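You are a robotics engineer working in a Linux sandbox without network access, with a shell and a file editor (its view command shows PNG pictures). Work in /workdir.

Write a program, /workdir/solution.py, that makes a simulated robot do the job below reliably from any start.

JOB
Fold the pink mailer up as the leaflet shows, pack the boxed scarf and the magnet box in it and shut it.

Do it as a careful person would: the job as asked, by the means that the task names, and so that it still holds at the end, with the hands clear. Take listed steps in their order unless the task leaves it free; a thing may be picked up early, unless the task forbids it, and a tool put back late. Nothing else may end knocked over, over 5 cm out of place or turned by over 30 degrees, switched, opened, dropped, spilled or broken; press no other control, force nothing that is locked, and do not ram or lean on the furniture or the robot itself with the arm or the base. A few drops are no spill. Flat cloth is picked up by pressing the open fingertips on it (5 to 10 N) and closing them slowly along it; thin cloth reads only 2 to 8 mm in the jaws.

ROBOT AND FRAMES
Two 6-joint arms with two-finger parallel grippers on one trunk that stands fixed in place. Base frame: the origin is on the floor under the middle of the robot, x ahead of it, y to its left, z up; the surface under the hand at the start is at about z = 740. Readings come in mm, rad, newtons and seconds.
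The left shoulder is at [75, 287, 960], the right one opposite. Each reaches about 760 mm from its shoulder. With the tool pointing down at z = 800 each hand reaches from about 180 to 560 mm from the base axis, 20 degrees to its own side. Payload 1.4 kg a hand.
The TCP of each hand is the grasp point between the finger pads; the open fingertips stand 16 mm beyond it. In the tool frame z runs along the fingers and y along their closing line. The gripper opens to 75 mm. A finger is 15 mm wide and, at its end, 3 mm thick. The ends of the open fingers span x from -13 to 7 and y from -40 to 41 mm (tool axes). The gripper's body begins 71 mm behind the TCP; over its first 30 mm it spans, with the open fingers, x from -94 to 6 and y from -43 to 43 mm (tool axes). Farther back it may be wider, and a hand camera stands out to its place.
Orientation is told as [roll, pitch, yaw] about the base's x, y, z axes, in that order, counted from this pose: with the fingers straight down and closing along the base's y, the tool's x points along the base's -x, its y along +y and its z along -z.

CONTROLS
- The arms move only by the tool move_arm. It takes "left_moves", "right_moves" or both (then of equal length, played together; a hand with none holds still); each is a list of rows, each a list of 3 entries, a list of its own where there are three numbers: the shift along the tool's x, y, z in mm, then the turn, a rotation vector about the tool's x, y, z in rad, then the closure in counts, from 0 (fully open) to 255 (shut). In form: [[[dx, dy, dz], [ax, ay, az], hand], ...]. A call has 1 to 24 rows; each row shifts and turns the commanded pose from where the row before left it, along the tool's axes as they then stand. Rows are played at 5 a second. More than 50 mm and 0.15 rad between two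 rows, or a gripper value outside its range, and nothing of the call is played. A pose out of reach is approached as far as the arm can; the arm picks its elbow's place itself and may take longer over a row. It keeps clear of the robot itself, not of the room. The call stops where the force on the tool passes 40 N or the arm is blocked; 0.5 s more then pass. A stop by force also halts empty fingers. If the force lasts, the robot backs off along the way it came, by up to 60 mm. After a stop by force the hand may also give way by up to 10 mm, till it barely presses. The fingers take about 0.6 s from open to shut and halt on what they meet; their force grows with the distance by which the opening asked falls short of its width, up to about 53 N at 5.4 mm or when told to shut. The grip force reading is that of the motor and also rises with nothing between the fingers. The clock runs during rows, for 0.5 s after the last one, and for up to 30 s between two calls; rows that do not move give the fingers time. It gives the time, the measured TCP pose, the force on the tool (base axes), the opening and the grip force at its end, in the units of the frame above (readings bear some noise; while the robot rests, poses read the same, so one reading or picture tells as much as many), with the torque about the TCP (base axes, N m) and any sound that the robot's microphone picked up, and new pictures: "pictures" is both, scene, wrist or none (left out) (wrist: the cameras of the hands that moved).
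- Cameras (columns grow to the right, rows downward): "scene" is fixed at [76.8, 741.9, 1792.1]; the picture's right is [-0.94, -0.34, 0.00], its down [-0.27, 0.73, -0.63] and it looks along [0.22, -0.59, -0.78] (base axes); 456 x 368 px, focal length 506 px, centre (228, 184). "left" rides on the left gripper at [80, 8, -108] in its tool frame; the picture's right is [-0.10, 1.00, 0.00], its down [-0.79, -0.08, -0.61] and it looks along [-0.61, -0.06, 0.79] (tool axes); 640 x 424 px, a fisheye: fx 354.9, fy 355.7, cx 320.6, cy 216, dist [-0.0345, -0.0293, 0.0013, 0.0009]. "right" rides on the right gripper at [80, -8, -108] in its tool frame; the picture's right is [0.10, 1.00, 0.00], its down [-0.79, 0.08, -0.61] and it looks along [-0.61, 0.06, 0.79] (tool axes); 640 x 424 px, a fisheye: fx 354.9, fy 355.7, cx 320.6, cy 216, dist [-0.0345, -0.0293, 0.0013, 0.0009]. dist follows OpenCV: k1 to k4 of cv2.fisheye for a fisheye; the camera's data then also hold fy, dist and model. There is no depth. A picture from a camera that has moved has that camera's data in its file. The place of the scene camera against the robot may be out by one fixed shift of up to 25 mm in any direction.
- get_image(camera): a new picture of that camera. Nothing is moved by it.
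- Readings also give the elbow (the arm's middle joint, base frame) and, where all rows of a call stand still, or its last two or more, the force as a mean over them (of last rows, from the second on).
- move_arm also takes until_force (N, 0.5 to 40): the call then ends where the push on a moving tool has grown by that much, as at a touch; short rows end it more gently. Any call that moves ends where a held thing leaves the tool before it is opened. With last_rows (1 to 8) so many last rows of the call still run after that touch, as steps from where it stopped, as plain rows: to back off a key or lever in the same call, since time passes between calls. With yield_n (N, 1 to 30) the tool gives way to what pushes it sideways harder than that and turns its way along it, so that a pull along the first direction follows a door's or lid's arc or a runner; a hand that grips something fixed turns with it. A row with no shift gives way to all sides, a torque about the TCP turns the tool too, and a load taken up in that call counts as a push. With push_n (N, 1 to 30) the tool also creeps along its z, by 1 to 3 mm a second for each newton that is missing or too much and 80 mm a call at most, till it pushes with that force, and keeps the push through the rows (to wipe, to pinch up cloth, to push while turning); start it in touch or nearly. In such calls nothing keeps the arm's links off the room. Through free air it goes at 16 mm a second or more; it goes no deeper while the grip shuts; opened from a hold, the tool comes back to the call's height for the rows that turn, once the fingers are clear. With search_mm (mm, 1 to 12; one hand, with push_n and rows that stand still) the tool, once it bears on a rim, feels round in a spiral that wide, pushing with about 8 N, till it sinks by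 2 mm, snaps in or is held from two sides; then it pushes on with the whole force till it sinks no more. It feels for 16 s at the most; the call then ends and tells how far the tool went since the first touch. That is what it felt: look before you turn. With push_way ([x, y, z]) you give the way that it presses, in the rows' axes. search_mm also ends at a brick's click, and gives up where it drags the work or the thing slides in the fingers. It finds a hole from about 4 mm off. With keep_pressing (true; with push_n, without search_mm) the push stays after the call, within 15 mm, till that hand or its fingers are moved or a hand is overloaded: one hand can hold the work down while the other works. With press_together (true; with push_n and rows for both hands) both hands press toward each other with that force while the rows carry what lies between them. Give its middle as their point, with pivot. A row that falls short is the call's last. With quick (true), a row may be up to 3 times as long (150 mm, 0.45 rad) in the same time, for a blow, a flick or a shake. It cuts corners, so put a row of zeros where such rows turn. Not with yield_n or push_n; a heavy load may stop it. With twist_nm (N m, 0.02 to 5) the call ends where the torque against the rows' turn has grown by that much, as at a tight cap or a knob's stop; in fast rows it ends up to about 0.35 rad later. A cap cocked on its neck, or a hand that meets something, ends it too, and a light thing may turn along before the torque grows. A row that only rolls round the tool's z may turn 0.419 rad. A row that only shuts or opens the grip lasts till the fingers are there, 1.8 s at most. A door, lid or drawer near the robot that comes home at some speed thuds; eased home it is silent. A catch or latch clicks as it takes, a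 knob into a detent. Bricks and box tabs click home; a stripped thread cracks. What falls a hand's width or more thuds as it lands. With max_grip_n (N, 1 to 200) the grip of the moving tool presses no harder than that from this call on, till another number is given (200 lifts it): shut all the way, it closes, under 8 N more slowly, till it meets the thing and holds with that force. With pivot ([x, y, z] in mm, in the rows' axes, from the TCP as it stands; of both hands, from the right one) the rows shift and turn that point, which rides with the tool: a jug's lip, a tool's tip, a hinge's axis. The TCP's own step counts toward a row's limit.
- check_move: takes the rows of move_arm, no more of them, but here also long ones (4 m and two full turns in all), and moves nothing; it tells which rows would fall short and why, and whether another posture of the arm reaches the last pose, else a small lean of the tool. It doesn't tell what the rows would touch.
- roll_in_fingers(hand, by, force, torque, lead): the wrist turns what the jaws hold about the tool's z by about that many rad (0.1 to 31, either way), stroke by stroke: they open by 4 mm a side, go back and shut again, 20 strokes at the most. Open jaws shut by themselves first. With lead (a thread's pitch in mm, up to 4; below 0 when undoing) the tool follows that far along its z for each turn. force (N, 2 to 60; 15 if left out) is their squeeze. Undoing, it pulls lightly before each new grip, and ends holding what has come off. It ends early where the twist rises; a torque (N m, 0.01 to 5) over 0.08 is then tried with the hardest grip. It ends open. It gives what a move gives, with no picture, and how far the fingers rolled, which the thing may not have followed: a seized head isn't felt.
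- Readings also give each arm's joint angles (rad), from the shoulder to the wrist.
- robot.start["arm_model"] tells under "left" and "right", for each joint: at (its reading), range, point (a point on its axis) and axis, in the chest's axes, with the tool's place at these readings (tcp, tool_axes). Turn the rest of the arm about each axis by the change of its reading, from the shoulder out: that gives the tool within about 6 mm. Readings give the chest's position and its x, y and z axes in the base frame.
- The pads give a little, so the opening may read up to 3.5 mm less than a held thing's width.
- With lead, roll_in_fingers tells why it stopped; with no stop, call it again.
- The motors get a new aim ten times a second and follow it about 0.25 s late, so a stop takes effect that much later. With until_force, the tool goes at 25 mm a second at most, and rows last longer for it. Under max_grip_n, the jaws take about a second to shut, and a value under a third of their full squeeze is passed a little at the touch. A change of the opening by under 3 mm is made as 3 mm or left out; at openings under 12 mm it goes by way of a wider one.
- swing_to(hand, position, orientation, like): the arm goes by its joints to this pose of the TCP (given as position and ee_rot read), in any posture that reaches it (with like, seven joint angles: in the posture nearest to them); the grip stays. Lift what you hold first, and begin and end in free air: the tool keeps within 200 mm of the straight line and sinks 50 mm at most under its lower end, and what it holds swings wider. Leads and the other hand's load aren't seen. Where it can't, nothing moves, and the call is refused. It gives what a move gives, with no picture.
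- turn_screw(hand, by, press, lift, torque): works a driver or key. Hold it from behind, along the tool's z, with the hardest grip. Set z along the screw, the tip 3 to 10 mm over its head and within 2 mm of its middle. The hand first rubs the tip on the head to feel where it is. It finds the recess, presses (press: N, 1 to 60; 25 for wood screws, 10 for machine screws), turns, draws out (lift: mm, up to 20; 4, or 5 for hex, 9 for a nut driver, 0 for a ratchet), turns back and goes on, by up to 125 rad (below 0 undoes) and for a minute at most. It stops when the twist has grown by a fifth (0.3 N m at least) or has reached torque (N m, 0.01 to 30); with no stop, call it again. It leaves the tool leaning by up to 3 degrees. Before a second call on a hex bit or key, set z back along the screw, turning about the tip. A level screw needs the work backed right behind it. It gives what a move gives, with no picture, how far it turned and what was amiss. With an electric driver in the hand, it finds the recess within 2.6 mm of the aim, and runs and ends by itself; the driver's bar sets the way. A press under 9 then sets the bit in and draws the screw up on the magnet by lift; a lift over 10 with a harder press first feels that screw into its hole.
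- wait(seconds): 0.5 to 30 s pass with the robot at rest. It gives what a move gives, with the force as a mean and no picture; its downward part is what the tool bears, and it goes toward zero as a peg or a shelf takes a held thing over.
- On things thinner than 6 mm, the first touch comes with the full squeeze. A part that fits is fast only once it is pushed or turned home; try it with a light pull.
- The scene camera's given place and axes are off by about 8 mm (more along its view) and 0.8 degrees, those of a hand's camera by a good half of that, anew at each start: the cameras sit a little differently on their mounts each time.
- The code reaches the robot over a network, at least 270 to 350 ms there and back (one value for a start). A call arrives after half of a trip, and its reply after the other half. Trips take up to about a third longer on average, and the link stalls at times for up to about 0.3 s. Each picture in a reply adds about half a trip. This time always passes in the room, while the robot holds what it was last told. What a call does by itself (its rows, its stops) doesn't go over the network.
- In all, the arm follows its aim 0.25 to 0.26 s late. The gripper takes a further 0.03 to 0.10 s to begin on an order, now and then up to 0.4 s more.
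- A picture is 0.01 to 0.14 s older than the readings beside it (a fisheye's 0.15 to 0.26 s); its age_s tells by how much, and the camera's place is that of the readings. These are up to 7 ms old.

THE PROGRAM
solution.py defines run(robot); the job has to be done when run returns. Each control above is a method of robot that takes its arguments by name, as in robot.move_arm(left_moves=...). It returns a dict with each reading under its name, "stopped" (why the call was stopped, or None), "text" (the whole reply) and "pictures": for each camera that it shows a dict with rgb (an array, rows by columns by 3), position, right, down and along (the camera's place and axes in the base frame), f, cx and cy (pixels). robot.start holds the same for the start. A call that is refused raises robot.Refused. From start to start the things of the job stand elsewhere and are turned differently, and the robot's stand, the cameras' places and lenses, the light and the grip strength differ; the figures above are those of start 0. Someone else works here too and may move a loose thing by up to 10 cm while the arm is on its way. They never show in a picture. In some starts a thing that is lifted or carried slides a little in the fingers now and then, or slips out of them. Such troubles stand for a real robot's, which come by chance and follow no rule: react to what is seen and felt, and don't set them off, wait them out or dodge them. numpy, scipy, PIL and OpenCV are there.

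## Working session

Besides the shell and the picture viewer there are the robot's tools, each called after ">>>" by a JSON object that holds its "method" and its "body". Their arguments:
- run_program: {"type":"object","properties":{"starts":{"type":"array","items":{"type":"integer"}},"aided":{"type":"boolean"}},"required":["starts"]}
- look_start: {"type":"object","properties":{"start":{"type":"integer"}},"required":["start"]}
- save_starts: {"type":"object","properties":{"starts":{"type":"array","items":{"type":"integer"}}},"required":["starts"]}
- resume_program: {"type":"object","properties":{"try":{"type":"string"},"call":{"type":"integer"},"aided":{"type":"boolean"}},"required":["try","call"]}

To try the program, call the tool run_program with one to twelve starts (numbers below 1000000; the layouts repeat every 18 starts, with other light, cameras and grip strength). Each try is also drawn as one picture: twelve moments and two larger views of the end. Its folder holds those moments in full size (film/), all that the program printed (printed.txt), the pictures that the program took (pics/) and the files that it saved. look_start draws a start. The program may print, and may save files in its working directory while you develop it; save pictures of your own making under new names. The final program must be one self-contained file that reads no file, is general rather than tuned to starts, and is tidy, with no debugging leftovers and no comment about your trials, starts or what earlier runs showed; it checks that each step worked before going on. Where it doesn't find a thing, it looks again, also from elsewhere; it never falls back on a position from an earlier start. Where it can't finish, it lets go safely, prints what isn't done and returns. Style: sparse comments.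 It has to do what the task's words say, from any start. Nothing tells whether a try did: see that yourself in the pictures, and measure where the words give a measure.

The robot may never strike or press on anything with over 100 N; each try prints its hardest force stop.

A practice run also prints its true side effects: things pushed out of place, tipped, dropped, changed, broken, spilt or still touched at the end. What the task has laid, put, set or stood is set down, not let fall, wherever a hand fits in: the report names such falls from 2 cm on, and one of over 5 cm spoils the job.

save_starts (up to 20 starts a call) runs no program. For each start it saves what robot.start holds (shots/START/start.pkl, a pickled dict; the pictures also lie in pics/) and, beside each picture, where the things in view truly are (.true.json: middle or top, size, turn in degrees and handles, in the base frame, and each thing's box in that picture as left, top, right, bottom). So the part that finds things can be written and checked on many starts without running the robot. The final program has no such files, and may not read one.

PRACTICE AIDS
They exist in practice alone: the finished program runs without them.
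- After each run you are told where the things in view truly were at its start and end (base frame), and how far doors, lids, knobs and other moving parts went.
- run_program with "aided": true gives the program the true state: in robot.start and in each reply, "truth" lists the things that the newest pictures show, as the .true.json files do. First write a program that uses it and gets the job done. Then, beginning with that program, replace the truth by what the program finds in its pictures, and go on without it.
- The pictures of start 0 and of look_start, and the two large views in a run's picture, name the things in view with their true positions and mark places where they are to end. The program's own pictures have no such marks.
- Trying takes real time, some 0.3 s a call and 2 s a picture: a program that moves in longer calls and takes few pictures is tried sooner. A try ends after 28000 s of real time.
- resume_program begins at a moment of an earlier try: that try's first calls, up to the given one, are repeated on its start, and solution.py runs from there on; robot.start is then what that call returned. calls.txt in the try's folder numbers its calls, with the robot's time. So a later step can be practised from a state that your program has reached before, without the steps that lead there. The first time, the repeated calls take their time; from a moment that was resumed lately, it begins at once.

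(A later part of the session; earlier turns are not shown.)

```bash
cd /workdir && wc -l dev/*.py && cat dev/job.py
```

```text
    63 dev/base1.py
    33 dev/cam.py
    54 dev/clear.py
   124 dev/dev.py
    47 dev/exp.py
   340 dev/eye.py
     6 dev/film.py
    27 dev/fork.py
    13 dev/hdr.py
     4 dev/ids.py
   664 dev/job.py
    93 dev/kin.py
    55 dev/model.py
     8 dev/off.py
    14 dev/rep.py
   277 dev/rig.py
    13 dev/sheet.py
   207 dev/sim.py
    85 dev/track0.py
     9 dev/try.py
    29 dev/var.py
    25 dev/x1.py
     5 dev/x10.py
    64 dev/x2.py
    80 dev/x3.py
    89 dev/x4.py
    65 dev/x5.py
    70 dev/x6.py
    28 dev/x7.py
    47 dev/x8.py
    27 dev/x9.py
  2665 total


WORK_X = 408
CARRY_LEAN = 12


def span(a, b, step):
    return np.linspace(a, b, 1 + max(1, math.ceil(abs(b - a) / step)))


def along(table, t):
    """The columns of a table of rows, interpolated at t on its first column."""
    table = np.array(table, float)
    return [np.interp(t, table[:, 0], column) for column in table.T[1:]]


def wall_axes(end, wall, ear=0):
    """Up a wall (end: -1 front, 1 back), out along its ear, and the ear's inward normal."""
    (c, s), (C, S) = cs(wall), cs(ear)
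    inward, side = vec(-end * s, 0, c), vec(0, 1, 0)
    return vec(end * c, 0, s), C * side + S * inward, C * inward - S * side


def ear_point(end, wall, ear, up, out, off=0):
    u, d, n = wall_axes(end, wall, ear)
    return vec(WALL_X * end, EAR_Y, CARD / 2) + up * u + out * d - off * n


def ear_pinch(end, table, wall, camera_up=False, opening=0):
    """The tool on an ear; the table's rows are wall angle, ear angle, slant of the fingers, up and out."""
    ear, slant, up, out = along(table, wall)
    u, d, _ = wall_axes(end, wall, ear)
    c, s = cs(slant)
    return tool(ear_point(end, wall, ear, up, out), -(c * d + s * u), (c * u - s * d) * (1 if camera_up else -1),
                TIP + [0, max(0, opening / 2 - 2), 0])


BACK_ARC = [(0, 42, -5, 38, 23), (20, 42, 10, 38, 23), (58, 38, 28, 38, 24), (80, 15, 29, 39, 24),
            (100, -15, 29, 39, 24), (130, -24, 29, 39, 24), (158, -35, 29, 39, 24)]
FRONT_LIFT = [(0, 42, 0, 38, 16), (30, 42, 18, 39, 16), (70, 28, 42, 41, 16), (95, 12, 46, 42, 16)]
FRONT_ARC = [(50, 20, 32, 38, 14), (70, 15, 32, 38, 14), (95, -10, 32, 38, 14), (130, -22, 32, 38, 14),
             (165, -38, 32, 37, 14)]
EAR_LIFT = [(6, 0), (14, 1), (24, 5), (32, 9.5), (38, 15)]
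SIDE_LIFT = [(6, 0), (14, 0), (34, -2), (48, 2), (58, 8), (70, 16), (82, 27)]
# ear angle, then the tool's ahead, inward and camera bearing
SWEEP = {-1: [(-25, 25, 34, 247), (20, 25, 27, 245), (60, 20, 26, 243), (100, 10, 26, 240), (150, -11, 28, 249)],
         1: [(-50, -2, 28, 208), (20, -2, 30, 232), (50, 13, 36, 240), (100, 25, 42, 243), (150, 35, 44, 246)]}
# the inner fingertip's x, y and z, the tool's ahead and inward lean and the opening
ROLL = [(-13, 199, 7, 27, 38, 0), (-13, 192, 20, 27, 38, 0), (-13, 181, 41, 27, 38, 0), (-13, 163, 63, 27, 38, 14),
        (-13, 141, 79, 27, 36, 40), (-13, 119, 89, 27, 34, 64), (-8, 96, 94, 32, 32, 64), (2, 76, 91, 39, 32, 64),
        (12, 62, 83, 45, 32, 64), (16, 53, 71, 48, 30, 64), (16, 50, 57, 47, 24, 62), (16, 53, 44, 46, 16, 54),
        (16, 59, 32, 45, 12, 42), (16, 62, 23, 45, 6, 36), (16, 66, 19, 45, 0, 30), (16, 71, 19, 45, 0, 22),
        (16, 75, 20, 45, 0, 17), (16, 79, 20, 45, 0, 13)]
WALL, EAR = {-1: 'front', 1: 'back'}, {-1: 'fear', 1: 'bear'}
ITEMS = {'boxed scarf': (120, 54, 18), 'magnet box': (72, 46, 16)}


def astride(x, y, z, ahead=27, inward=0, opening=0):
    return pose((x, y, z), ahead, inward, 180, TIP - [0, opening / 2, 0])


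def flap(name, back, lid, angle):
    """A flap of the lid as a frame: origin on its crease, x along the lid, y outward, z into the box."""
    F = fold({'back': back, 'lid': lid, name: angle})[name]
    origin = {'wingL': (115.3, WING_Y), 'tuck': (219.7, 0), 'lid': (115.3, 0)}[name]
    return F @ frame(p=[*origin, CARD / 2])


def flap_pinch(F, x, y, slant):
    c, s = cs(slant)
    return F @ tool((x, y, 0), vec(-c, -s, 0), vec(-s, c, 0))


class Job(Rig):
    def survey(self):
        self.mailer = frame(p=(WORK_X, 0, TABLE))
        views = [View(picture) for picture in self.robot.start['pictures'].values()]
        move, _ = seek([Shade(view, inv(self.mailer) @ view.pose) for view in views], self.angles, 210, (-24, 0, 24))
        self.mailer = self.mailer @ move
        self.calibrate()

    def calibrate(self):
        over = pose((-30, 110, 110), 10, 15, 180)
        shots = {arm: [] for arm in self.arms}
        for opening in (75, 0):
            self.go({arm: [over] for arm in self.arms}, opening=opening, still=4)
            for arm in self.arms:
                shots[arm].append((self.picture(arm), arm.opening))
        for arm in self.arms:
            arm.lens = find_lens(arm.s, shots[arm])
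            self.look(arm)

    def park(self, *arms):
        self.go({arm: [pose((-50, 220, 130), 10, 20, 150)] for arm in arms})

    def inspect(self, arm, *mishaps):
        """Look at the whole mailer from above one side; failing that, from elsewhere and for any fold."""
        for point, camera in (((0, 190, 120), 170), ((-40, 210, 170), 160), ((-70, 150, 190), 185)):
            arm.go(pose(point, 5, 30, camera), still=1)
            if self.look(arm, *mishaps):
                return
            self.spread, self.drift = {c: max(spread, 20) for c, spread in self.spread.items()}, 40
        raise Trouble('the mailer is not to be seen')

    def hold(self, arm, x, y, ahead, inward, camera, force=20, short=0):
        """Press the floor down; short keeps the wrist in front of the upright lid on the way there."""
        def at(z, short=0):
            return pose((x - short, y, z), ahead, inward, camera)
        arm.go(shifted(at(105, short), (-15, 40, 0)), at(80, short), at(20, short), at(20), opening=0, still=2)
        self.look(arm)
        arm.settle(at(9), tries=1, near=2)
        for less in (0, 3, 6):
            arm.press(5, rows=4)
            if arm.press(force - less, rows=6, keep_pressing=True):
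                return
        raise Trouble('the mailer could not be held down')

    def unhold(self, arm):
        arm.rise(20)
        T = arm.pose()
        arm.go(shifted(T, (-10, 10, 70)), shifted(T, (-25, 90, 95)))
        self.park(arm)

    def pry(self, arm, x, edge, lift, ahead, preload, opening, **expected):
        """Lift a flap off the table by the friction of one finger pad on its cut edge; lift has rows of up, inward."""
        def at(gap, z):
            return pose((x, edge + gap, z), ahead, 7, 188, vec(7, opening / 2, 14.5))
        arm.go(at(25, 85), at(16, 60), at(14, 20), opening=opening, still=2)
        self.look(arm)
        arm.settle(at(8, 10), near=2)
        arm.go(at(7, 3), step=5)
        arm.press(7, rows=5)
        self.note(arm, 'down', False)
        arm.press(3, by=(0, apply(at(-preload, 0), TIP)[1] - arm.tip()[1], 0), rows=6)
        self.note(arm, 'preloaded', False)
        inward, top = self.mailer[:3, 1] * -arm.s, lift[-1][0]
        path = [shifted(arm.aim, inward * along(lift, up)[0] + UP * up) for up in span(6, top, 3.5)]
        self.play({arm: [(T, arm.grip) for T in path + path[-1:]]})
        self.note(arm, 'pried')
        arm.sag = np.zeros(6)
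        arm.go(at(14, top + 2), still=1)
        arm.level(0)
        arm.expect(**expected)
        self.look(arm)

    def pry_ear(self, arm, end):
        for preload in (15, 21, 27, 21):
            if arm.angle(EAR[end]) > 10:
                return
            self.pry(arm, end * 80, 134.5, EAR_LIFT, 18 if end > 0 else 5, preload, 75, **{EAR[end]: (12, 9)})
        if arm.angle(EAR[end]) < 10:
            raise Trouble('an ear would not lift off the table')

    def scoop_ear(self, arm, end, at):
        """Pinch an ear of a wall that lies flat, one finger sliding in under it."""
        self.pry_ear(arm, end)
        T = at(0, 36)
        arm.go(shifted(T, (0, 62, 40)), opening=36)
        arm.settle(shifted(T, (0, 45, -3)), 1)
        self.look(arm)
        low = UP * (4 - apply(T, TIP + [0, 16, 0])[2])
        arm.settle(shifted(T, low + (0, 36, 0)), 1)
        arm.go(shifted(T, low + (0, 12, 0)), shifted(T, (0, -2, -1)), step=8, still=1)
        arm.go(*[at(0, o) for o in (29, 22, 15, 8)], opening=(29, 22, 15, 8), still=1)
        arm.set_grip(0, rows=4, max_grip_n=25)
        self.note(arm, 'grip')

    def pinch_ear(self, arm, T):
        arm.go(shifted(T, -T[:3, 2] * 70), opening=34)
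        arm.settle(shifted(T, -T[:3, 2] * 45), 1)
        self.look(arm)
        arm.go(T, step=10, still=1)
        arm.set_grip(0, rows=4, max_grip_n=200)
        self.note(arm, 'grip')

    def turn(self, arm, at, *stops):
        """Carry the pinched ear round through these wall angles; False as soon as the fingers are empty."""
        for a, b in zip(stops, stops[1:]):
            if arm.opening > 1:
                arm.go(*[at(t) for t in span(a, b, 4)[1:]], still=1)
                self.note(arm, f'turn {b}', False)
        return arm.opening > 1

    def let_go(self, arm, end, wall, ear):
        """wall, ear: the angles that they should spring back to."""
        held, T, self.drift = arm.opening > 1, arm.pose(), 15
        arm.set_grip(26, max_grip_n=200)
        arm.go(shifted(T, -T[:3, 2] * 50 + (0, 10, 5)), still=1)
        arm.expect(**{WALL[end]: (wall, 10) if held else (40, 25), EAR[end]: (ear, 10 if held else 20)})
        self.look(arm)
        arm.go(shifted(T, -T[:3, 2] * 70 + (-15, 35, 20)))

    def push_blank(self, end, x):
        """Both hands push on the side panels' edges at this end till the mailer's middle is at x, square."""
        def at(gap, z):
            return pose((end * (49.7 + gap), 186, z), 0, 33, 90)
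        self.go({arm: [shifted(at(12, 70), (0, 25, 0)), at(12, 16)] for arm in self.arms}, opening=0, still=2)
        for arm in self.arms:
            self.look(arm)
            arm.settle(at(12, 5), tries=1, near=2)
        goal = frame(p=[x, self.mailer[1, 3], TABLE])
        way = {arm: goal @ arm.own(at(1.5, 0)) for arm in self.arms}
        self.press({arm: np.zeros(3) for arm in self.arms}, 2, rows=4)
        for gain in (1, 1.2):
            by = {arm: (apply(way[arm], TIP) - apply(arm.in_base(), TIP)) * [gain, 0, 0] for arm in self.arms}
            self.press(by, 2, rows=3 + int(max(abs(b[0]) for b in by.values()) / 8))
        self.press({arm: vec(end * 16, 0, 0) for arm in self.arms}, 1, rows=3)
        self.mailer = goal
        for arm in self.arms:
            arm.rise(15)
        self.go({arm: [shifted(at(15, 70), (0, 25, 0))] for arm in self.arms}, still=1)
        for arm in self.arms:
            self.look(arm)

    def square(self, slack=12, nearer_only=False):
        x, yaw = self.mailer[0, 3], math.degrees(math.asin(self.mailer[1, 0]))
        ahead = 186 * abs(cs(yaw)[1])
        if x > WORK_X + slack or abs(yaw) > slack / 2.4:
            self.push_blank(1, min(WORK_X, x - ahead))
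        if self.mailer[0, 3] < WORK_X - slack and not nearer_only:
            self.push_blank(-1, WORK_X)

    def back_wall(self, arm):
        """Fold the wall far past upright and keep it there a while, so that it stays up."""
        def at(wall, opening=0):
            tilt, yaw = along([(60, 0, 0), (80, 2, 0), (105, 2, 0), (125, 0, 4), (155, 0, 12)], wall)
            return frame(rz(yaw) @ rx(tilt), UP * 1.5 * tilt) @ ear_pinch(1, BACK_ARC, wall, False, opening)
        for _ in range(4):
            self.park(arm)
            self.hold(arm.other, -8, 42, 18, 20, 90)
            start = self.angles['back'] if self.angles['back'] > 20 else 0
            if start:
                self.pinch_ear(arm, at(start))
            else:
                self.scoop_ear(arm, 1, at)
            if self.turn(arm, at, start, max(start, 40), max(start, 65)):
                arm.set_grip(0, max_grip_n=200)
            held = self.turn(arm, at, max(start, 65), 92)
            self.unhold(arm.other)
            if held:
                self.mailer = frame(p=[WORK_X, self.mailer[1, 3], TABLE])
                arm.go(at(100), step=10)
            if self.turn(arm, at, 100, 140, 162):
                self.robot.wait(seconds=10)
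            self.turn(arm, at, 162, 97)
            arm.expect(wing=(-10, 12), tuck=(5, 12), front=(2, 5))
            arm.other.expect(bear=(-15, 10))
            self.let_go(arm, 1, 89, -10)
            self.park(*self.arms)
            self.square()
            if self.angles['back'] > 68:
                return
        raise Trouble('the back wall would not stay up')

    def front_wall(self, arm):
        """Lift the wall with one grip on its ear, then fold it far past upright with another."""
        def lifting(wall, opening=0):
            return ear_pinch(-1, FRONT_LIFT, wall, True, opening)

        def over(wall):
            return ear_pinch(-1, FRONT_ARC, wall)
        self.hold(arm.other, 14, 52, 5, 25, 76, short=58)
        for _ in range(6):
            if self.angles['front'] < 22:
                self.scoop_ear(arm, -1, lifting)
                self.turn(arm, lifting, 0, 60, 96, 65)
                self.let_go(arm, -1, 40, 15)
            else:
                start = max(self.angles['front'], 50)
                arm.go(pose((-90, 170, 110), 10, 35, 150))
                self.pinch_ear(arm, over(start))
                if self.turn(arm, over, start, 120, 157):
                    self.robot.wait(seconds=10)
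                self.turn(arm, over, 157, 97)
                arm.other.expect(fear=(-20, 10))
                self.let_go(arm, -1, 89, -10)
            if self.angles['front'] > 72:
                self.park(arm)
                self.unhold(arm.other)
                return self.square(slack=24)
        raise Trouble('the front wall would not stay up')

    def hold_floor(self, arm):
        self.hold(arm, -14, 51, 9, 23, 91)

    def sweep_ear(self, arm, end, last):
        def at(angle):
            lean = along([(0, self.angles[WALL[end]]), (40, 86), (100, 86), (160, 78)], angle)[0]
            return pose(ear_point(end, lean, angle, 19, 32, 4.5), *along(SWEEP[end], angle))
        first = min(arm.angle(EAR[end]), 20) - 30
        wide = shifted(at(first), (end * 8, 42, 8))
        arm.go(pose((end * 25, 190, 110), 5, 28, 240), shifted(wide, (0, 20, 55)), wide, opening=0, still=2)
        self.look(arm)
        arm.settle(shifted(at(first), (end * 6, 26, 0)), tries=1, near=3)
        arm.go(*[at(t) for t in span(first, last, 10)], step=12, still=1)
        if last > 150:
            arm.settle(at(last), near=2.5)
            self.robot.wait(seconds=4)
        self.note(arm, 'swept')
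        arm.go(*[at(a) for a in span(last, 60, 14)[1:]])
        arm.go(shifted(at(60), (0, 45, 30)), shifted(at(60), (-10 * end, 65, 75)))
        arm.expect(**{EAR[end]: (55, 28), WALL[end]: (80, 7)})

    def nudge(self, arm, end):
        """Push a wall upright from outside, the back one by the lid's wing."""
        def at(angle):
            if end < 0:
                return pose(ear_point(-1, angle, 0, 42, -12, 4.5), 22, 25, 245)
< truncated lines 342-373 >
...r=(0, 2))
        raise Trouble('a side would not lift off the table')

    def roll_side(self, arm):
        """One finger raises the side and rolls it over the ears while the other comes to back the outer wall."""
        def roll(rows, step=10):
            arm.go(*[astride(*row) for row in rows], opening=[row[-1] for row in rows], step=step, still=1)
            self.note(arm, 'roll', False)
        for square in (85, 89, 91):
            self.fold_ears(arm, 84, square)
            self.lift_side(arm)
            arm.go(astride(-13, 238, 60, 27, 25), astride(-13, 232, 16, 27, 38), opening=0, still=2)
            self.look(arm)
            arm.settle(astride(-13, 224, 7, 27, 38), 1)
            roll(ROLL[:4])
            arm.expect(outer=(36, 9), top=(25, 9), inner=(4, 4))
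            self.look(arm, dict(outer=14, top=55), dict(outer=0, top=10))
            if arm.angle('outer') > 24:
                roll(ROLL[4:15])
                roll(ROLL[15:], 2)
                return self.latch(arm)
            roll(ROLL[2::-1])
            arm.go(astride(-13, 232, 16, 27, 38), astride(-13, 238, 70, 27, 25))
            arm.expect(outer=(3, 6), top=(25, 14))
        raise Trouble('a side wall would not rise')

    def latch(self, arm):
        """With the palm on the ridge, squeeze the tabs over their slots, then ease the fingers and press them home."""
        self.heard = ''
        arm.press(8, rows=6)
        self.note(arm, f'landed {math.degrees(math.asin(arm.pose()[0,2])):.1f}', False)
        for force in (16, 19, 22, 22):
            arm.press(force - 4, rows=4)
            arm.set_grip(0, rows=5, max_grip_n=28)
            self.note(arm, 'pinched', False)
            arm.press(force, rows=3)
            arm.grip = closure(12.5)
            arm.press(force, rows=6)
            self.note(arm, f'eased {force} {math.degrees(math.asin(arm.pose()[0,2])):.1f}', False)
            if self.heard.count('click') > 1:
                break
        else:
            raise Trouble('a side did not latch')
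        arm.grip = closure(12.5)
        for force in (4, 8, 12, 16):
            arm.press(force, rows=3)
        arm.set_grip(0, rows=5, max_grip_n=28)
        arm.press(16, rows=3, keep_pressing=True)
        arm.expect(outer=(90, 1), top=(90, 3), inner=(90, 3), fear=(90, 1), bear=(90, 1), front=(89, 2), back=(89, 2))
        self.note(arm, 'latched')

    def take_wall(self, arm, x, ahead):
        def at(z, opening=34):
            return astride(x, 85 - opening / 2, z, ahead, 0, opening)
        for _ in range(3):
            arm.go(shifted(at(115), (-15, 40, 0)), at(84), opening=34, still=2)
            self.look(arm)
            arm.settle(at(76), 1)
            arm.go(at(46), step=15, still=1)
            arm.set_grip(0, rows=4, max_grip_n=30)
            self.note(arm, 'wall held')
            if 6 < arm.opening < 14:
                return
            self.leave_wall(arm)
        raise Trouble('a side wall could not be gripped')

    def leave_wall(self, arm):
        arm.set_grip(26, rows=3, max_grip_n=200)
        arm.rise(24)
        T = arm.pose()
        arm.go(shifted(T, (-8, 0, 80 - apply(T, TIP)[2])), step=15, still=1)

    def lean_lid(self, arm):
        """Bend the lid back, to make room for the wrists over the box."""
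        def at(lid):
            return pose(apply(flap('lid', 86, 0, lid), (80, 58, 3)), 46, 12, 170)
        self.leave_wall(arm)
        arm.go(*[at(a) for a in span(25, -44, 6)], opening=0, step=12, still=3)
        self.note(arm, 'lid leant')
        arm.go(at(-15), at(20), astride(-12, 85, 90, 31))
        arm.expect(lid=(-17, 9), back=(86, 3))

    def find(self, arm, name, around, reach):
        """The top of an item within reach of a point of the base frame, or None."""
        view = self.picture(arm)
        hidden = gripper_mask(view, arm.lens, arm.opening)
        U, quality = spot(view, arm.in_base() @ arm.lens, hidden, ITEMS[name], around, reach)
        return U if quality > .42 else None

    def search(self, name):
        arms = self.arms if name == 'boxed scarf' else self.arms[::-1]
        for x, y, camera in ((-95, 300, 180), (-30, 400, 130), (-120, 170, 180)):
            for arm in arms:
                arm.go(pose((x, y, 220), 15, 5, camera), opening=75, still=2)
                U = self.find(arm, name, apply(self.mailer, (30, 270 * arm.s, ITEMS[name][2])), 280)
                if U is not None:
                    return U
                self.park(arm)
        raise Trouble(f'the {name} is nowhere to be seen')

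    def pick(self, name):
        """Grip an item across its width and lift it a little; gives the arm, or None."""
        _, width, height = ITEMS[name]
        U = self.search(name)
        arm = self.left if apply(inv(self.mailer), U[:3, 3])[1] > 0 else self.right

        def at(up, out=0):
            V = arm.own(inv(self.mailer) @ U)
            bearing = (math.degrees(math.atan2(V[1, 0], V[0, 0])) - 35) % 180 + 35
            return frame(rz(bearing - 90), V[:3, 3]) @ pose((0, out, up - height), 0, CARRY_LEAN, 90)
        for up, out in ((105, 25), (44, 0), (44, 0), (44, 0), (44, 0)):
            arm.settle(at(up, out), 1, near=4, opening=75)
            before, U = U, self.find(arm, name, vec(*U[:2, 3], TABLE + height), 130)
            if U is None or not out and np.linalg.norm(U[:2, 3] - before[:2, 3]) < 9:
                break
        if U is not None:
            arm.settle(at(30), 1)
            arm.go(at(4), step=9, still=2)
            arm.set_grip(0, rows=4, max_grip_n=30)
            self.note(arm, 'gripped')
            if abs(arm.opening - width) < 5:
                arm.go(at(20), step=10, still=1)
                if abs(arm.opening - width) < 5:
                    return arm
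            arm.set_grip(75, max_grip_n=200)
        arm.rise(70)
        return None

    def place(self, arm, name, level):
        _, width, height = ITEMS[name]

        def at(up, y=0):
            return pose((2, y, up), 4, CARRY_LEAN, 90)
        if arm.tip()[1] > 200:
            arm.go(at(22, 200))
        arm.go(at(82, 185), at(82), still=2)
        self.look(arm)
        arm.settle(at(78), 1)
        if abs(arm.opening - width) < 5:
            arm.go(at(level + 9), step=14, still=1)
            arm.press(4, rows=5)
            self.note(arm, 'down')
        arm.set_grip(width + 7, rows=3, max_grip_n=200)
        arm.rise(12)
        arm.go(at(78), step=15, still=1)
        self.look(arm)
        packed = self.lies_inside(arm, name, level + height)
        arm.go(at(100, 150))
        self.park(arm)
        return packed

    def lies_inside(self, arm, name, top):
        """Whether the middle of the box shows the colour of this item's top."""
        view = self.picture(arm)
        points = np.mgrid[-15:16:5, -24:25:6, top:top + 1].reshape(3, -1).T
        at = view.project(apply(inv(arm.in_base() @ arm.lens) @ self.mailer, points)).astype('float32')
        rgb = cv2.remap(view.rgb.astype('float32'), at[None, :, 0], at[None, :, 1], cv2.INTER_LINEAR)[0]
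        bluish = rgb[:, 2] > 1.1 * rgb[:, 0]
        share = np.mean(bluish if name == 'boxed scarf' else ~bluish & (rgb[:, 1] > .84 * rgb[:, 0]))
        print('   inside', share, np.median(rgb, 0))
        return share > .55

    def pack(self, name, level):
        for _ in range(5):
            arm = self.pick(name)
            if arm and self.place(arm, name, level):
                return
        raise Trouble(f'the {name} could not be packed')

    def centre(self):
        """Slide the box by one wall to where both hands reach its lid well."""
        arm = self.left if self.mailer[1, 3] > 0 else self.right
        self.take_wall(arm, -6, 27)
        for self.mailer in between(self.mailer, frame(p=[WORK_X, 0, TABLE]), 70):
            arm.go(astride(-6, 85, 46, 27), step=12)
        arm.settle(astride(-6, 85, 46, 27), 1)
        self.drift = 15
        self.leave_wall(arm)
        for arm in (arm, arm.other):
            self.inspect(arm)
            self.park(arm)

    def fold_wings(self):
        def at(back, lid, wing):
            return flap_pinch(flap('wingL', back, lid, wing), 62, 30, 48)
        back, lid = self.angles['back'], self.angles['lid']

        def first(arm, away=0):
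            T = at(back, lid, arm.angle('wing'))
            T = frame(at(88, -3, max(arm.angle('wing'), -5))[:3, :3], T[:3, 3])
            return shifted(T, -T[:3, 2] * away)
        self.go({arm: [first(arm, 75), first(arm, 50)] for arm in self.arms}, opening=50, still=2)
        for arm in self.arms:
            self.look(arm)
        back, lid = self.angles['back'], self.angles['lid']
        self.go({arm: [first(arm)] for arm in self.arms}, step=12, still=1)
        self.set_grips(0, rows=5, max_grip_n=25)
        for a, b in ((0, 50), (50, 85), (85, 45)):
            self.go({arm: [at(89, np.interp(w, (0, 50), (-4, 8)), w) for w in span(a, b, 6)] for arm in self.arms}, still=1)
            self.note(self.left, f'wings {b}')
        T = at(89, 8, 45)
        self.set_grips(30, max_grip_n=200)
        self.go({arm: [shifted(T, -T[:3, 2] * 55)] for arm in self.arms}, step=15, still=1)
        for arm in self.arms:
            arm.expect(wing=(42, 16), lid=(3, 9), back=(87, 3))
        for arm in self.arms:
            self.look(arm)

    def crease_wings(self):
        """Swing each wing in with the near finger and squeeze it flat against the lid, which the far finger backs."""
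        def at(wing, away=0):
            c, s = cs(wing)
            opening = 30 * s + np.interp(wing, (100, 170), (12, 2))
            inward = np.interp(wing, (45, 90, 170), (0, WIN, 2))
            T = tool((72, WING_Y + 30 * c - inward + away, 30 * s + 1), vec(-cs(SLOT)[0], -cs(SLOT)[1], 0), vec(-1, 1, 0),
                     TIP - [0, opening / 2, 0])
            return flap('lid', self.angles['back'], 0, self.angles['lid']) @ T, opening
        self.go({arm: [at(45, 60)[0], at(45, 40)[0]] for arm in self.arms}, opening=at(45)[1], still=2)
        for arm in self.arms:
            self.look(arm)
        for arm in self.arms:
            arm.settle(at(45, 22)[0], 1)
        for a, b in ((45, 100), (100, 170)):
            poses, openings = zip(*[at(w) for w in span(a, b, 8)])
            self.go({arm: poses for arm in self.arms}, opening=openings, step=10, still=2)
            self.note(self.left, f'creased {b}')
        self.robot.wait(seconds=3)
        poses, openings = zip(*[at(w) for w in span(170, 125, 12)])
        self.go({arm: poses for arm in self.arms}, opening=openings)
        self.go({arm: [at(90, 22)[0], at(90, 60)[0]] for arm in self.arms}, opening=at(90)[1], step=12, still=1)
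        for arm in self.arms:
            arm.expect(wing=(85, 22), lid=(4, 6))
        for arm in self.arms:
            self.look(arm)
        self.park(*self.arms)

    def fold_tuck(self, arm):
        self.hold_ridge(arm.other, -12, 16)

        def at(lid, tuck):
            return flap_pinch(flap('tuck', self.angles['back'], lid, tuck), 24, 40, 35)
        T = at(self.angles['lid'], self.angles['tuck'])
        arm.go(shifted(T, -T[:3, 2] * 60 + (0, 40, -10)), shifted(T, -T[:3, 2] * 55), opening=50, still=2)
        self.look(arm)
        lid, first = self.angles['lid'], self.angles['tuck']
        arm.go(at(lid, first), step=12, still=1)
        arm.set_grip(0, rows=4, max_grip_n=200)
        arm.go(*[at(np.interp(t, (first, 60), (lid, -8)), t) for t in span(first, TUCK_FOLD, 6)], still=2)
        self.note(arm, 'tuck')
        arm.go(*[at(np.interp(t, (50, 90), (3, -8)), t) for t in span(TUCK_FOLD, 50, 6)], still=1)
        T = at(3, 50)
        arm.set_grip(36)
        arm.go(shifted(T, -T[:3, 2] * 55), step=15, still=1)
        arm.expect(tuck=(45, 18), lid=(3, 8))
        self.look(arm)

    def hold_ridge(self, arm, x, ahead):
        def at(z):
            return pose((x, 85, z), ahead, 24, 180)
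        arm.go(shifted(at(100), (-10, 60, 0)), shifted(at(76), (0, 8, 0)), opening=0, still=2)
        self.look(arm)
        arm.settle(at(69), 2)
        arm.press(5, rows=4)
        arm.press(RIDGE, rows=5, keep_pressing=True)
        self.note(arm, 'ridge')

    def leave_ridge(self, arm):
        arm.rise(15)
        arm.go(shifted(arm.pose(), (-15, 50, 25)))
        self.park(arm)

    def tuck_in(self, arm):
        """Push the tuck flap in with the near finger and bring the lid down with the far one."""

        def near(point, opening=75, ahead=AHEAD):
            return pose(point, ahead, 18, 90, TIP - [0, opening / 2, 0])

        def on_tuck(lid, tuck):
            return apply(flap('tuck', 89, lid, tuck), (REACH, 22, -1.5))
        lid = self.angles['lid'] + self.angles['back'] - 89
        P = on_tuck(lid, self.angles['tuck'])
        arm.go(near(P + (0, 90, 50)), near(P + UP * 25), opening=75, still=2)
        self.look(arm)
        lid, first = self.angles['lid'] + self.angles['back'] - 89, self.angles['tuck']
        arm.settle(near(on_tuck(lid, first) + UP * 6), 1)
        arm.go(*[near(on_tuck(a, first)) for a in span(lid, LOW, 4)], step=8)
        self.note(arm, 'landed')
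        arm.go(*[near(on_tuck(LOW, t) + (OVER * (t - first) / (SQUEEZE - first), 0, 0)) for t in span(first, SQUEEZE, 8)], step=8, still=2)
        self.note(arm, 'pushed')
        for rows in (SQUEEZE_PATH[:2], SQUEEZE_PATH[2:4], SQUEEZE_PATH[4:]):
            arm.go(*[near((x, 22, z), *rest) for x, z, *rest in rows], opening=[row[2] for row in rows], step=5, still=1)
            self.note(arm, 'lowered')
        arm.go(near((-90, 22, 64), 68, 3), opening=68, step=5)
        arm.press(10, rows=8)
        self.note(arm, 'home')
        self.robot.wait(seconds=10)
        arm.rise(20)
        arm.go(near((-85, 30, 125), 66, 3), near((-80, 60, 140)), still=1)
        arm.expect(lid=(86, 8), tuck=(90, 8), back=(89, 3), front=(85, 4))
        self.look(arm, dict(lid=65, tuck=75), dict(lid=42, tuck=64))
        self.inspect(arm)
        self.park(arm)
        self.leave_ridge(arm.other)

    def shut_lid(self, arm):
        def at(z):
            return pose((-36, 12, z), 10, 10, 180)
        top = apply(flap('lid', 89, 0, self.angles['lid'] + self.angles['back'] - 89), (LID_L, 0, 0))[2]
        arm.go(at(top + 25), opening=40, still=2)
        self.look(arm)
        arm.go(at(66), step=6)
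        arm.press(10, rows=8)
        self.note(arm, 'pressed')
        self.robot.wait(seconds=10)
        arm.rise(20)
        arm.go(shifted(at(120), (-20, 20, 0)), still=1)
        arm.expect(lid=(88, 6), tuck=(90, 8))
        self.look(arm, dict(lid=65, tuck=75), dict(lid=42, tuck=64))
        self.inspect(arm)
        self.park(arm)


VEE, SQUEEZE, TUCK_FOLD, RIDGE, AHEAD, REACH, LOW, OVER, DOWN = 44, 118, 104, 18, 24, 38, 50, 9, 28
SQUEEZE_PATH = [(-29, 88, 60, 24), (-35, 82, 48, 24), (-40, 73, 44, 24), (-44, 61, 43, 24), (-54, 64, 48, 15), (-70, 67, 58, 7), (-82, 70, 66, 3)]
SLOT, WIN = 56, 8
```

```bash
cd /workdir && cat dev/rig.py
```

```text
TIP = vec(3, 0, 14.5)
UP = vec(0, 0, 1)
STIFFNESS = vec(300, 300, 300, 33, 20, 13) * 1000
TRUNK = vec(-60, -430, 835), vec(175, 430, 890)
MIRROR = np.diag([1.0, -1.0, 1.0, 1.0])
WANDER = np.array([dict(front=2, back=2, tuck=3, fear=2.5, bear=2.5, wing=4).get(c.rstrip('LR'), 1) for c in CREASES])


class Trouble(Exception):
    pass


def cs(deg):
    return math.cos(math.radians(deg)), math.sin(math.radians(deg))


def tool(point, z, x, at=TIP):
    z = unit(z)
    x = unit(x - z * (z @ x))
    R = np.c_[x, np.cross(z, x), z]
    return frame(R, np.asarray(point, float) - R @ at)


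def pose(point, ahead, inward, camera, at=TIP):
    """The tool with its point `at` here, the fingers tipped ahead and inward, the camera on this bearing."""
    z = vec(math.tan(math.radians(ahead)), -math.tan(math.radians(inward)), -1)
    return tool(point, z, vec(*cs(camera), 0), at)


def shifted(T, by):
    return frame(T[:3, :3], T[:3, 3] + by)


def between(A, B, step, turn=0.12):
    w, d = rv(A[:3, :3].T @ B[:3, :3]), B[:3, 3] - A[:3, 3]
    n = max(1, math.ceil(np.linalg.norm(d) / step), math.ceil(np.linalg.norm(w) / turn))
    return [frame(A[:3, :3] @ rm(w * k / n), A[:3, 3] + d * k / n) for k in range(1, n + 1)]


def closure(opening):
    return int(round(255 * (1 - min(max(opening, 0), 75) / 75)))


class Arm:
    """Poses are in the mailer's frame, mirrored for the right arm so that +y is the arm's own side."""

    def __init__(self, rig, name):
        self.rig, self.name, self.s = rig, name, SIDE[name]
        self.offset = np.zeros(6)
        self.sag = np.zeros(6)
        self.brace = np.zeros(3)
        self.holding = 0
        self.lens = None
        self.seen = False
        self.aim = self.read()
        self.grip = closure(self.opening)

    @property
    def opening(self):
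        return self.rig.last[self.name + '_opening']

    @property
    def other(self):
        return self.rig.right if self.s > 0 else self.rig.left

    def crease(self, name):
        return name if name in PANELS else part(name, self.s)

    def angle(self, name):
        return self.rig.angles[self.crease(name)]

    def expect(self, **creases):
        """Note where a move should have left these creases: an angle and its spread for each."""
        for name, (angle, spread) in creases.items():
            self.rig.angles[self.crease(name)], self.rig.spread[self.crease(name)] = angle, spread

    def own(self, T):
        return T if self.s > 0 else MIRROR @ T @ MIRROR

    def read(self):
        last = self.rig.last
        return frame(Rot.from_euler('xyz', last[self.name + '_ee_rot']).as_matrix() @ R0, last[self.name + '_position'])

    def q(self):
        return joints(self.name, self.read())[0]

    def in_base(self):
        return links(self.name, self.q() + self.offset)[-1]

    def pose(self):
        return self.own(inv(self.rig.mailer) @ self.in_base())

    def tip(self, at=TIP):
        return apply(self.pose(), at)

    def solve(self, T):
        return joints(self.name, self.rig.mailer @ self.own(T))[0] - self.offset

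    def slack(self, T):
        U = self.rig.mailer @ self.own(T)
        V = links(self.name, self.solve(T))[-1]
        camera = apply(V, [80, 8 * self.s, -117])
        gap = np.linalg.norm(camera - np.clip(camera, *TRUNK)) - 40
        return min(joints(self.name, U)[1], joints(self.name, V)[1], gap / 150)

    def within_reach(self, T):
        """T itself, or T leaned a little about the fingertip where the arm would pass a limit or meet the trunk."""
        tip = apply(T, TIP)

        def lean(w):
            return frame(rm(w), tip - rm(w) @ tip) @ T
        for _ in range(40):
            slack = self.slack(T)
            if slack > 0.015:
                return T
            T = lean(0.018 * unit([self.slack(lean(w)) - slack + 1e-9 for w in np.eye(3) * .004]))
        raise Trouble(f'the {self.name} arm does not reach {tip.round()}')

    def route(self, poses, step):
        out, A, self.brace = [], self.aim, np.zeros(3)
        for T in map(self.within_reach, poses):
            q = np.clip(self.solve(T) + self.sag, LIMITS[:, 0] + .01, LIMITS[:, 1] - .01)
            B = links(self.name, q)[-1]
            leg = between(A, B, step)
            if min(joints(self.name, U)[1] for U in leg) < 0:
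                q0, leg = joints(self.name, A)[0], [A]
                for t in np.linspace(0, 1, 2 + int(abs(q - q0).max() / .08))[1:]:
                    leg += between(leg[-1], links(self.name, q0 + t * (q - q0))[-1], step)
                leg = leg[1:]
            out.append(leg)
            A = B
        return out

    def go(self, *poses, **how):
        return self.rig.go({self: poses}, **how)

    def settle(self, T, tries=2, near=1.2, **how):
        """Come to rest at T, making up for sag and friction."""
        T = self.within_reach(T)
        self.go(T, still=2, **how)
        for _ in range(tries):
            if np.linalg.norm(self.tip() - apply(T, TIP)) < near:
                break
            self.sag = np.clip(self.sag + 0.9 * (self.solve(T) - self.q()), -.06, .06)
            self.go(T, still=2)

    def set_grip(self, opening, rows=2, **how):
        self.grip = closure(opening)
        return self.rig.play({self: [(self.aim, self.grip)] * rows}, **how)

    def press(self, force, by=(0, 0, 0), rows=6, **how):
        """Push on what lies below with this force while sliding by so much, braced against the joints' give."""
        q = self.q()
        J = np.array([apply(links(self.name, q + d)[-1] - links(self.name, q)[-1], TIP) for d in np.eye(6) * .001]) * 1000
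        before, self.brace = self.brace, J[:, 2] / STIFFNESS @ J * [-.7, -.7, 0] * max(force - 5, 0)
        by = self.rig.mailer[:3, :3] @ (vec(1, self.s, 1) * by) + self.brace - before
        done = self.rig.press({self: by}, force, rows, **how)
        self.holding = force if done and 'keep_pressing' in how else 0
        return done

    def level(self, by):
        """Pressing lets the robot's own aim creep down; take its height from the readings again."""
        self.aim = shifted(self.aim, UP * (self.read()[2, 3] + by - self.aim[2, 3]))

    def rise(self, by):
        self.sag, start = np.zeros(6), self.read()[2, 3]
        for _ in range(4):
            path, self.brace = between(self.aim, shifted(self.aim, UP * by - self.brace), 12), np.zeros(3)
            self.rig.play({self: [(T, self.grip) for T in path + path[-1:]]})
            if self.read()[2, 3] > start + 5:
                break
        self.level(1)


class Rig:
    def __init__(self, robot):
        self.robot, self.last = robot, robot.start
        self.mailer = np.eye(4)
        self.angles = dict.fromkeys(CREASES, 0.0)
        self.spread = dict.fromkeys(CREASES, 1.0)
        self.left, self.right = Arm(self, 'left'), Arm(self, 'right')
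        self.arms = (self.left, self.right)
        self.heard = ''
        self.drift = 2

    def go(self, targets, step=30, opening=None, still=0, **how):
        """Take each arm through its poses; opening is one number or one for each pose."""
        legs = {arm: arm.route(poses, step) for arm, poses in targets.items()}
        paths = {}
        for arm, route in legs.items():
            grips = [arm.grip] * len(route) if opening is None else \
                [closure(o) for o in np.broadcast_to(opening, len(route))]
            paths[arm], before = [], arm.grip
            for leg, grip in zip(route, grips):
                paths[arm] += [(T, round(before + (grip - before) * (k + 1) / len(leg))) for k, T in enumerate(leg)]
                before = grip
        n = max(map(len, paths.values())) + still
        return self.play({arm: p + p[-1:] * (n - len(p)) for arm, p in paths.items()}, **how)

    def set_grips(self, opening, rows=3, **how):
        return self.play({arm: [(arm.aim, closure(opening))] * rows for arm in self.arms}, **how)

    def press(self, shifts, force, rows, **how):
        self.drift = 12
        way = sum(arm.in_base()[:3, :3].T @ -UP for arm in shifts) / len(shifts)
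        paths = {arm: [(shifted(arm.aim, by * (k + 1) / rows), arm.grip) for k in range(rows)]
                 for arm, by in shifts.items()}
        return self.play(paths, push_n=force, push_way=unit(way).tolist(), **how)

    def play(self, paths, **how):
        """Send the rows; False if the robot cut them short."""
        n, first = len(next(iter(paths.values()))), 0
        while first < n:
            rows = {}
            for arm, path in paths.items():
                rows[arm.name + '_moves'] = moves = []
                for T, grip in path[first:first + 24]:
                    T = between(arm.aim, T, 48, .145)[0]
                    d = inv(arm.aim) @ T
                    moves.append([d[:3, 3].tolist(), rv(d[:3, :3]).tolist(), int(grip)])
                    arm.aim, arm.grip = T, grip
            self.last = self.robot.move_arm(**rows, pictures='none', **how)
            text = self.last['text']
            self.heard += ' '.join(line for line in text.split('\n') if line.startswith(('heard', 'sound')))
            short = bool(self.last['stopped']) or 'out of reach' in text or 'would meet' in text
            for arm in paths:
                arm.holding = 0
                if short:
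                    arm.aim, arm.brace = arm.read(), np.zeros(3)
                elif 'push_n' in how:
                    arm.level(-how['push_n'] / 3)
            slipped = re.search(r'stopped in row (\d+).*left the tool', text)
            if short and not slipped:
                for arm in self.arms:
                    if arm.holding:
                        arm.press(arm.holding, keep_pressing=True)
                return False
            first += int(slipped[1]) if slipped else 24
        return True

    def picture(self, arm):
        return View(self.robot.get_image(camera=arm.name)['pictures'][arm.name])

    def look(self, arm, *mishaps):
        """Bring the mailer's place and folds up to date; mishaps are other angles that the creases may stand at."""
        view, spread = self.picture(arm), vec(*self.spread.values())
        spread = np.minimum(np.hypot(spread, WANDER), np.maximum(spread, 4 * WANDER))
        camera, hidden = inv(self.mailer) @ arm.in_base() @ arm.lens, gripper_mask(view, arm.lens, arm.opening)
        guesses = [{**self.angles, **{arm.crease(c): angle for c, angle in m.items()}} for m in ({}, *mishaps)]
        fit = max((perceive(view, hidden, camera, vec(*guess.values()), max(self.drift, 5 if arm.seen else 15), spread)
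                   for guess in guesses), key=lambda fit: fit['score'])
        found = fit['hits'].sum() > max(25, .45 * fit['shown'].sum())
        if found:
            self.fuse(arm, fit['camera'] @ inv(arm.lens))
            self.angles, spread = dict(zip(CREASES, fit['angles'])), np.minimum(spread, 2 * fit['doubt'])
        self.spread, self.fit = dict(zip(CREASES, spread)), fit
        return found

    def fuse(self, arm, hand):
        """Share what a picture told of the hand's place between the mailer's place and the arm's offsets."""
        M, q = self.mailer, arm.q()
        if arm.seen:
            self.drift = max(self.drift, np.linalg.norm((M @ hand - arm.in_base())[:2, 3]) - 6)
        loose = np.radians(vec(.3, .5, .5, .9, .9, .9) if arm.seen else vec(2, 2, 2, 3, 3, 3))

        def place(x):
            return M @ frame(rz(x[2]), [x[0], x[1], 0])

        def misfit(x):
            offset = joints(arm.name, place(x) @ hand)[0] - q
            return np.r_[(offset - arm.offset) / loose, offset / .08, x / (self.drift * vec(1, 1, .35))]

        self.mailer = place(least_squares(misfit, np.zeros(3), diff_step=None).x)
        arm.offset = joints(arm.name, self.mailer @ hand)[0] - q
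        arm.seen, self.drift = True, 3
```

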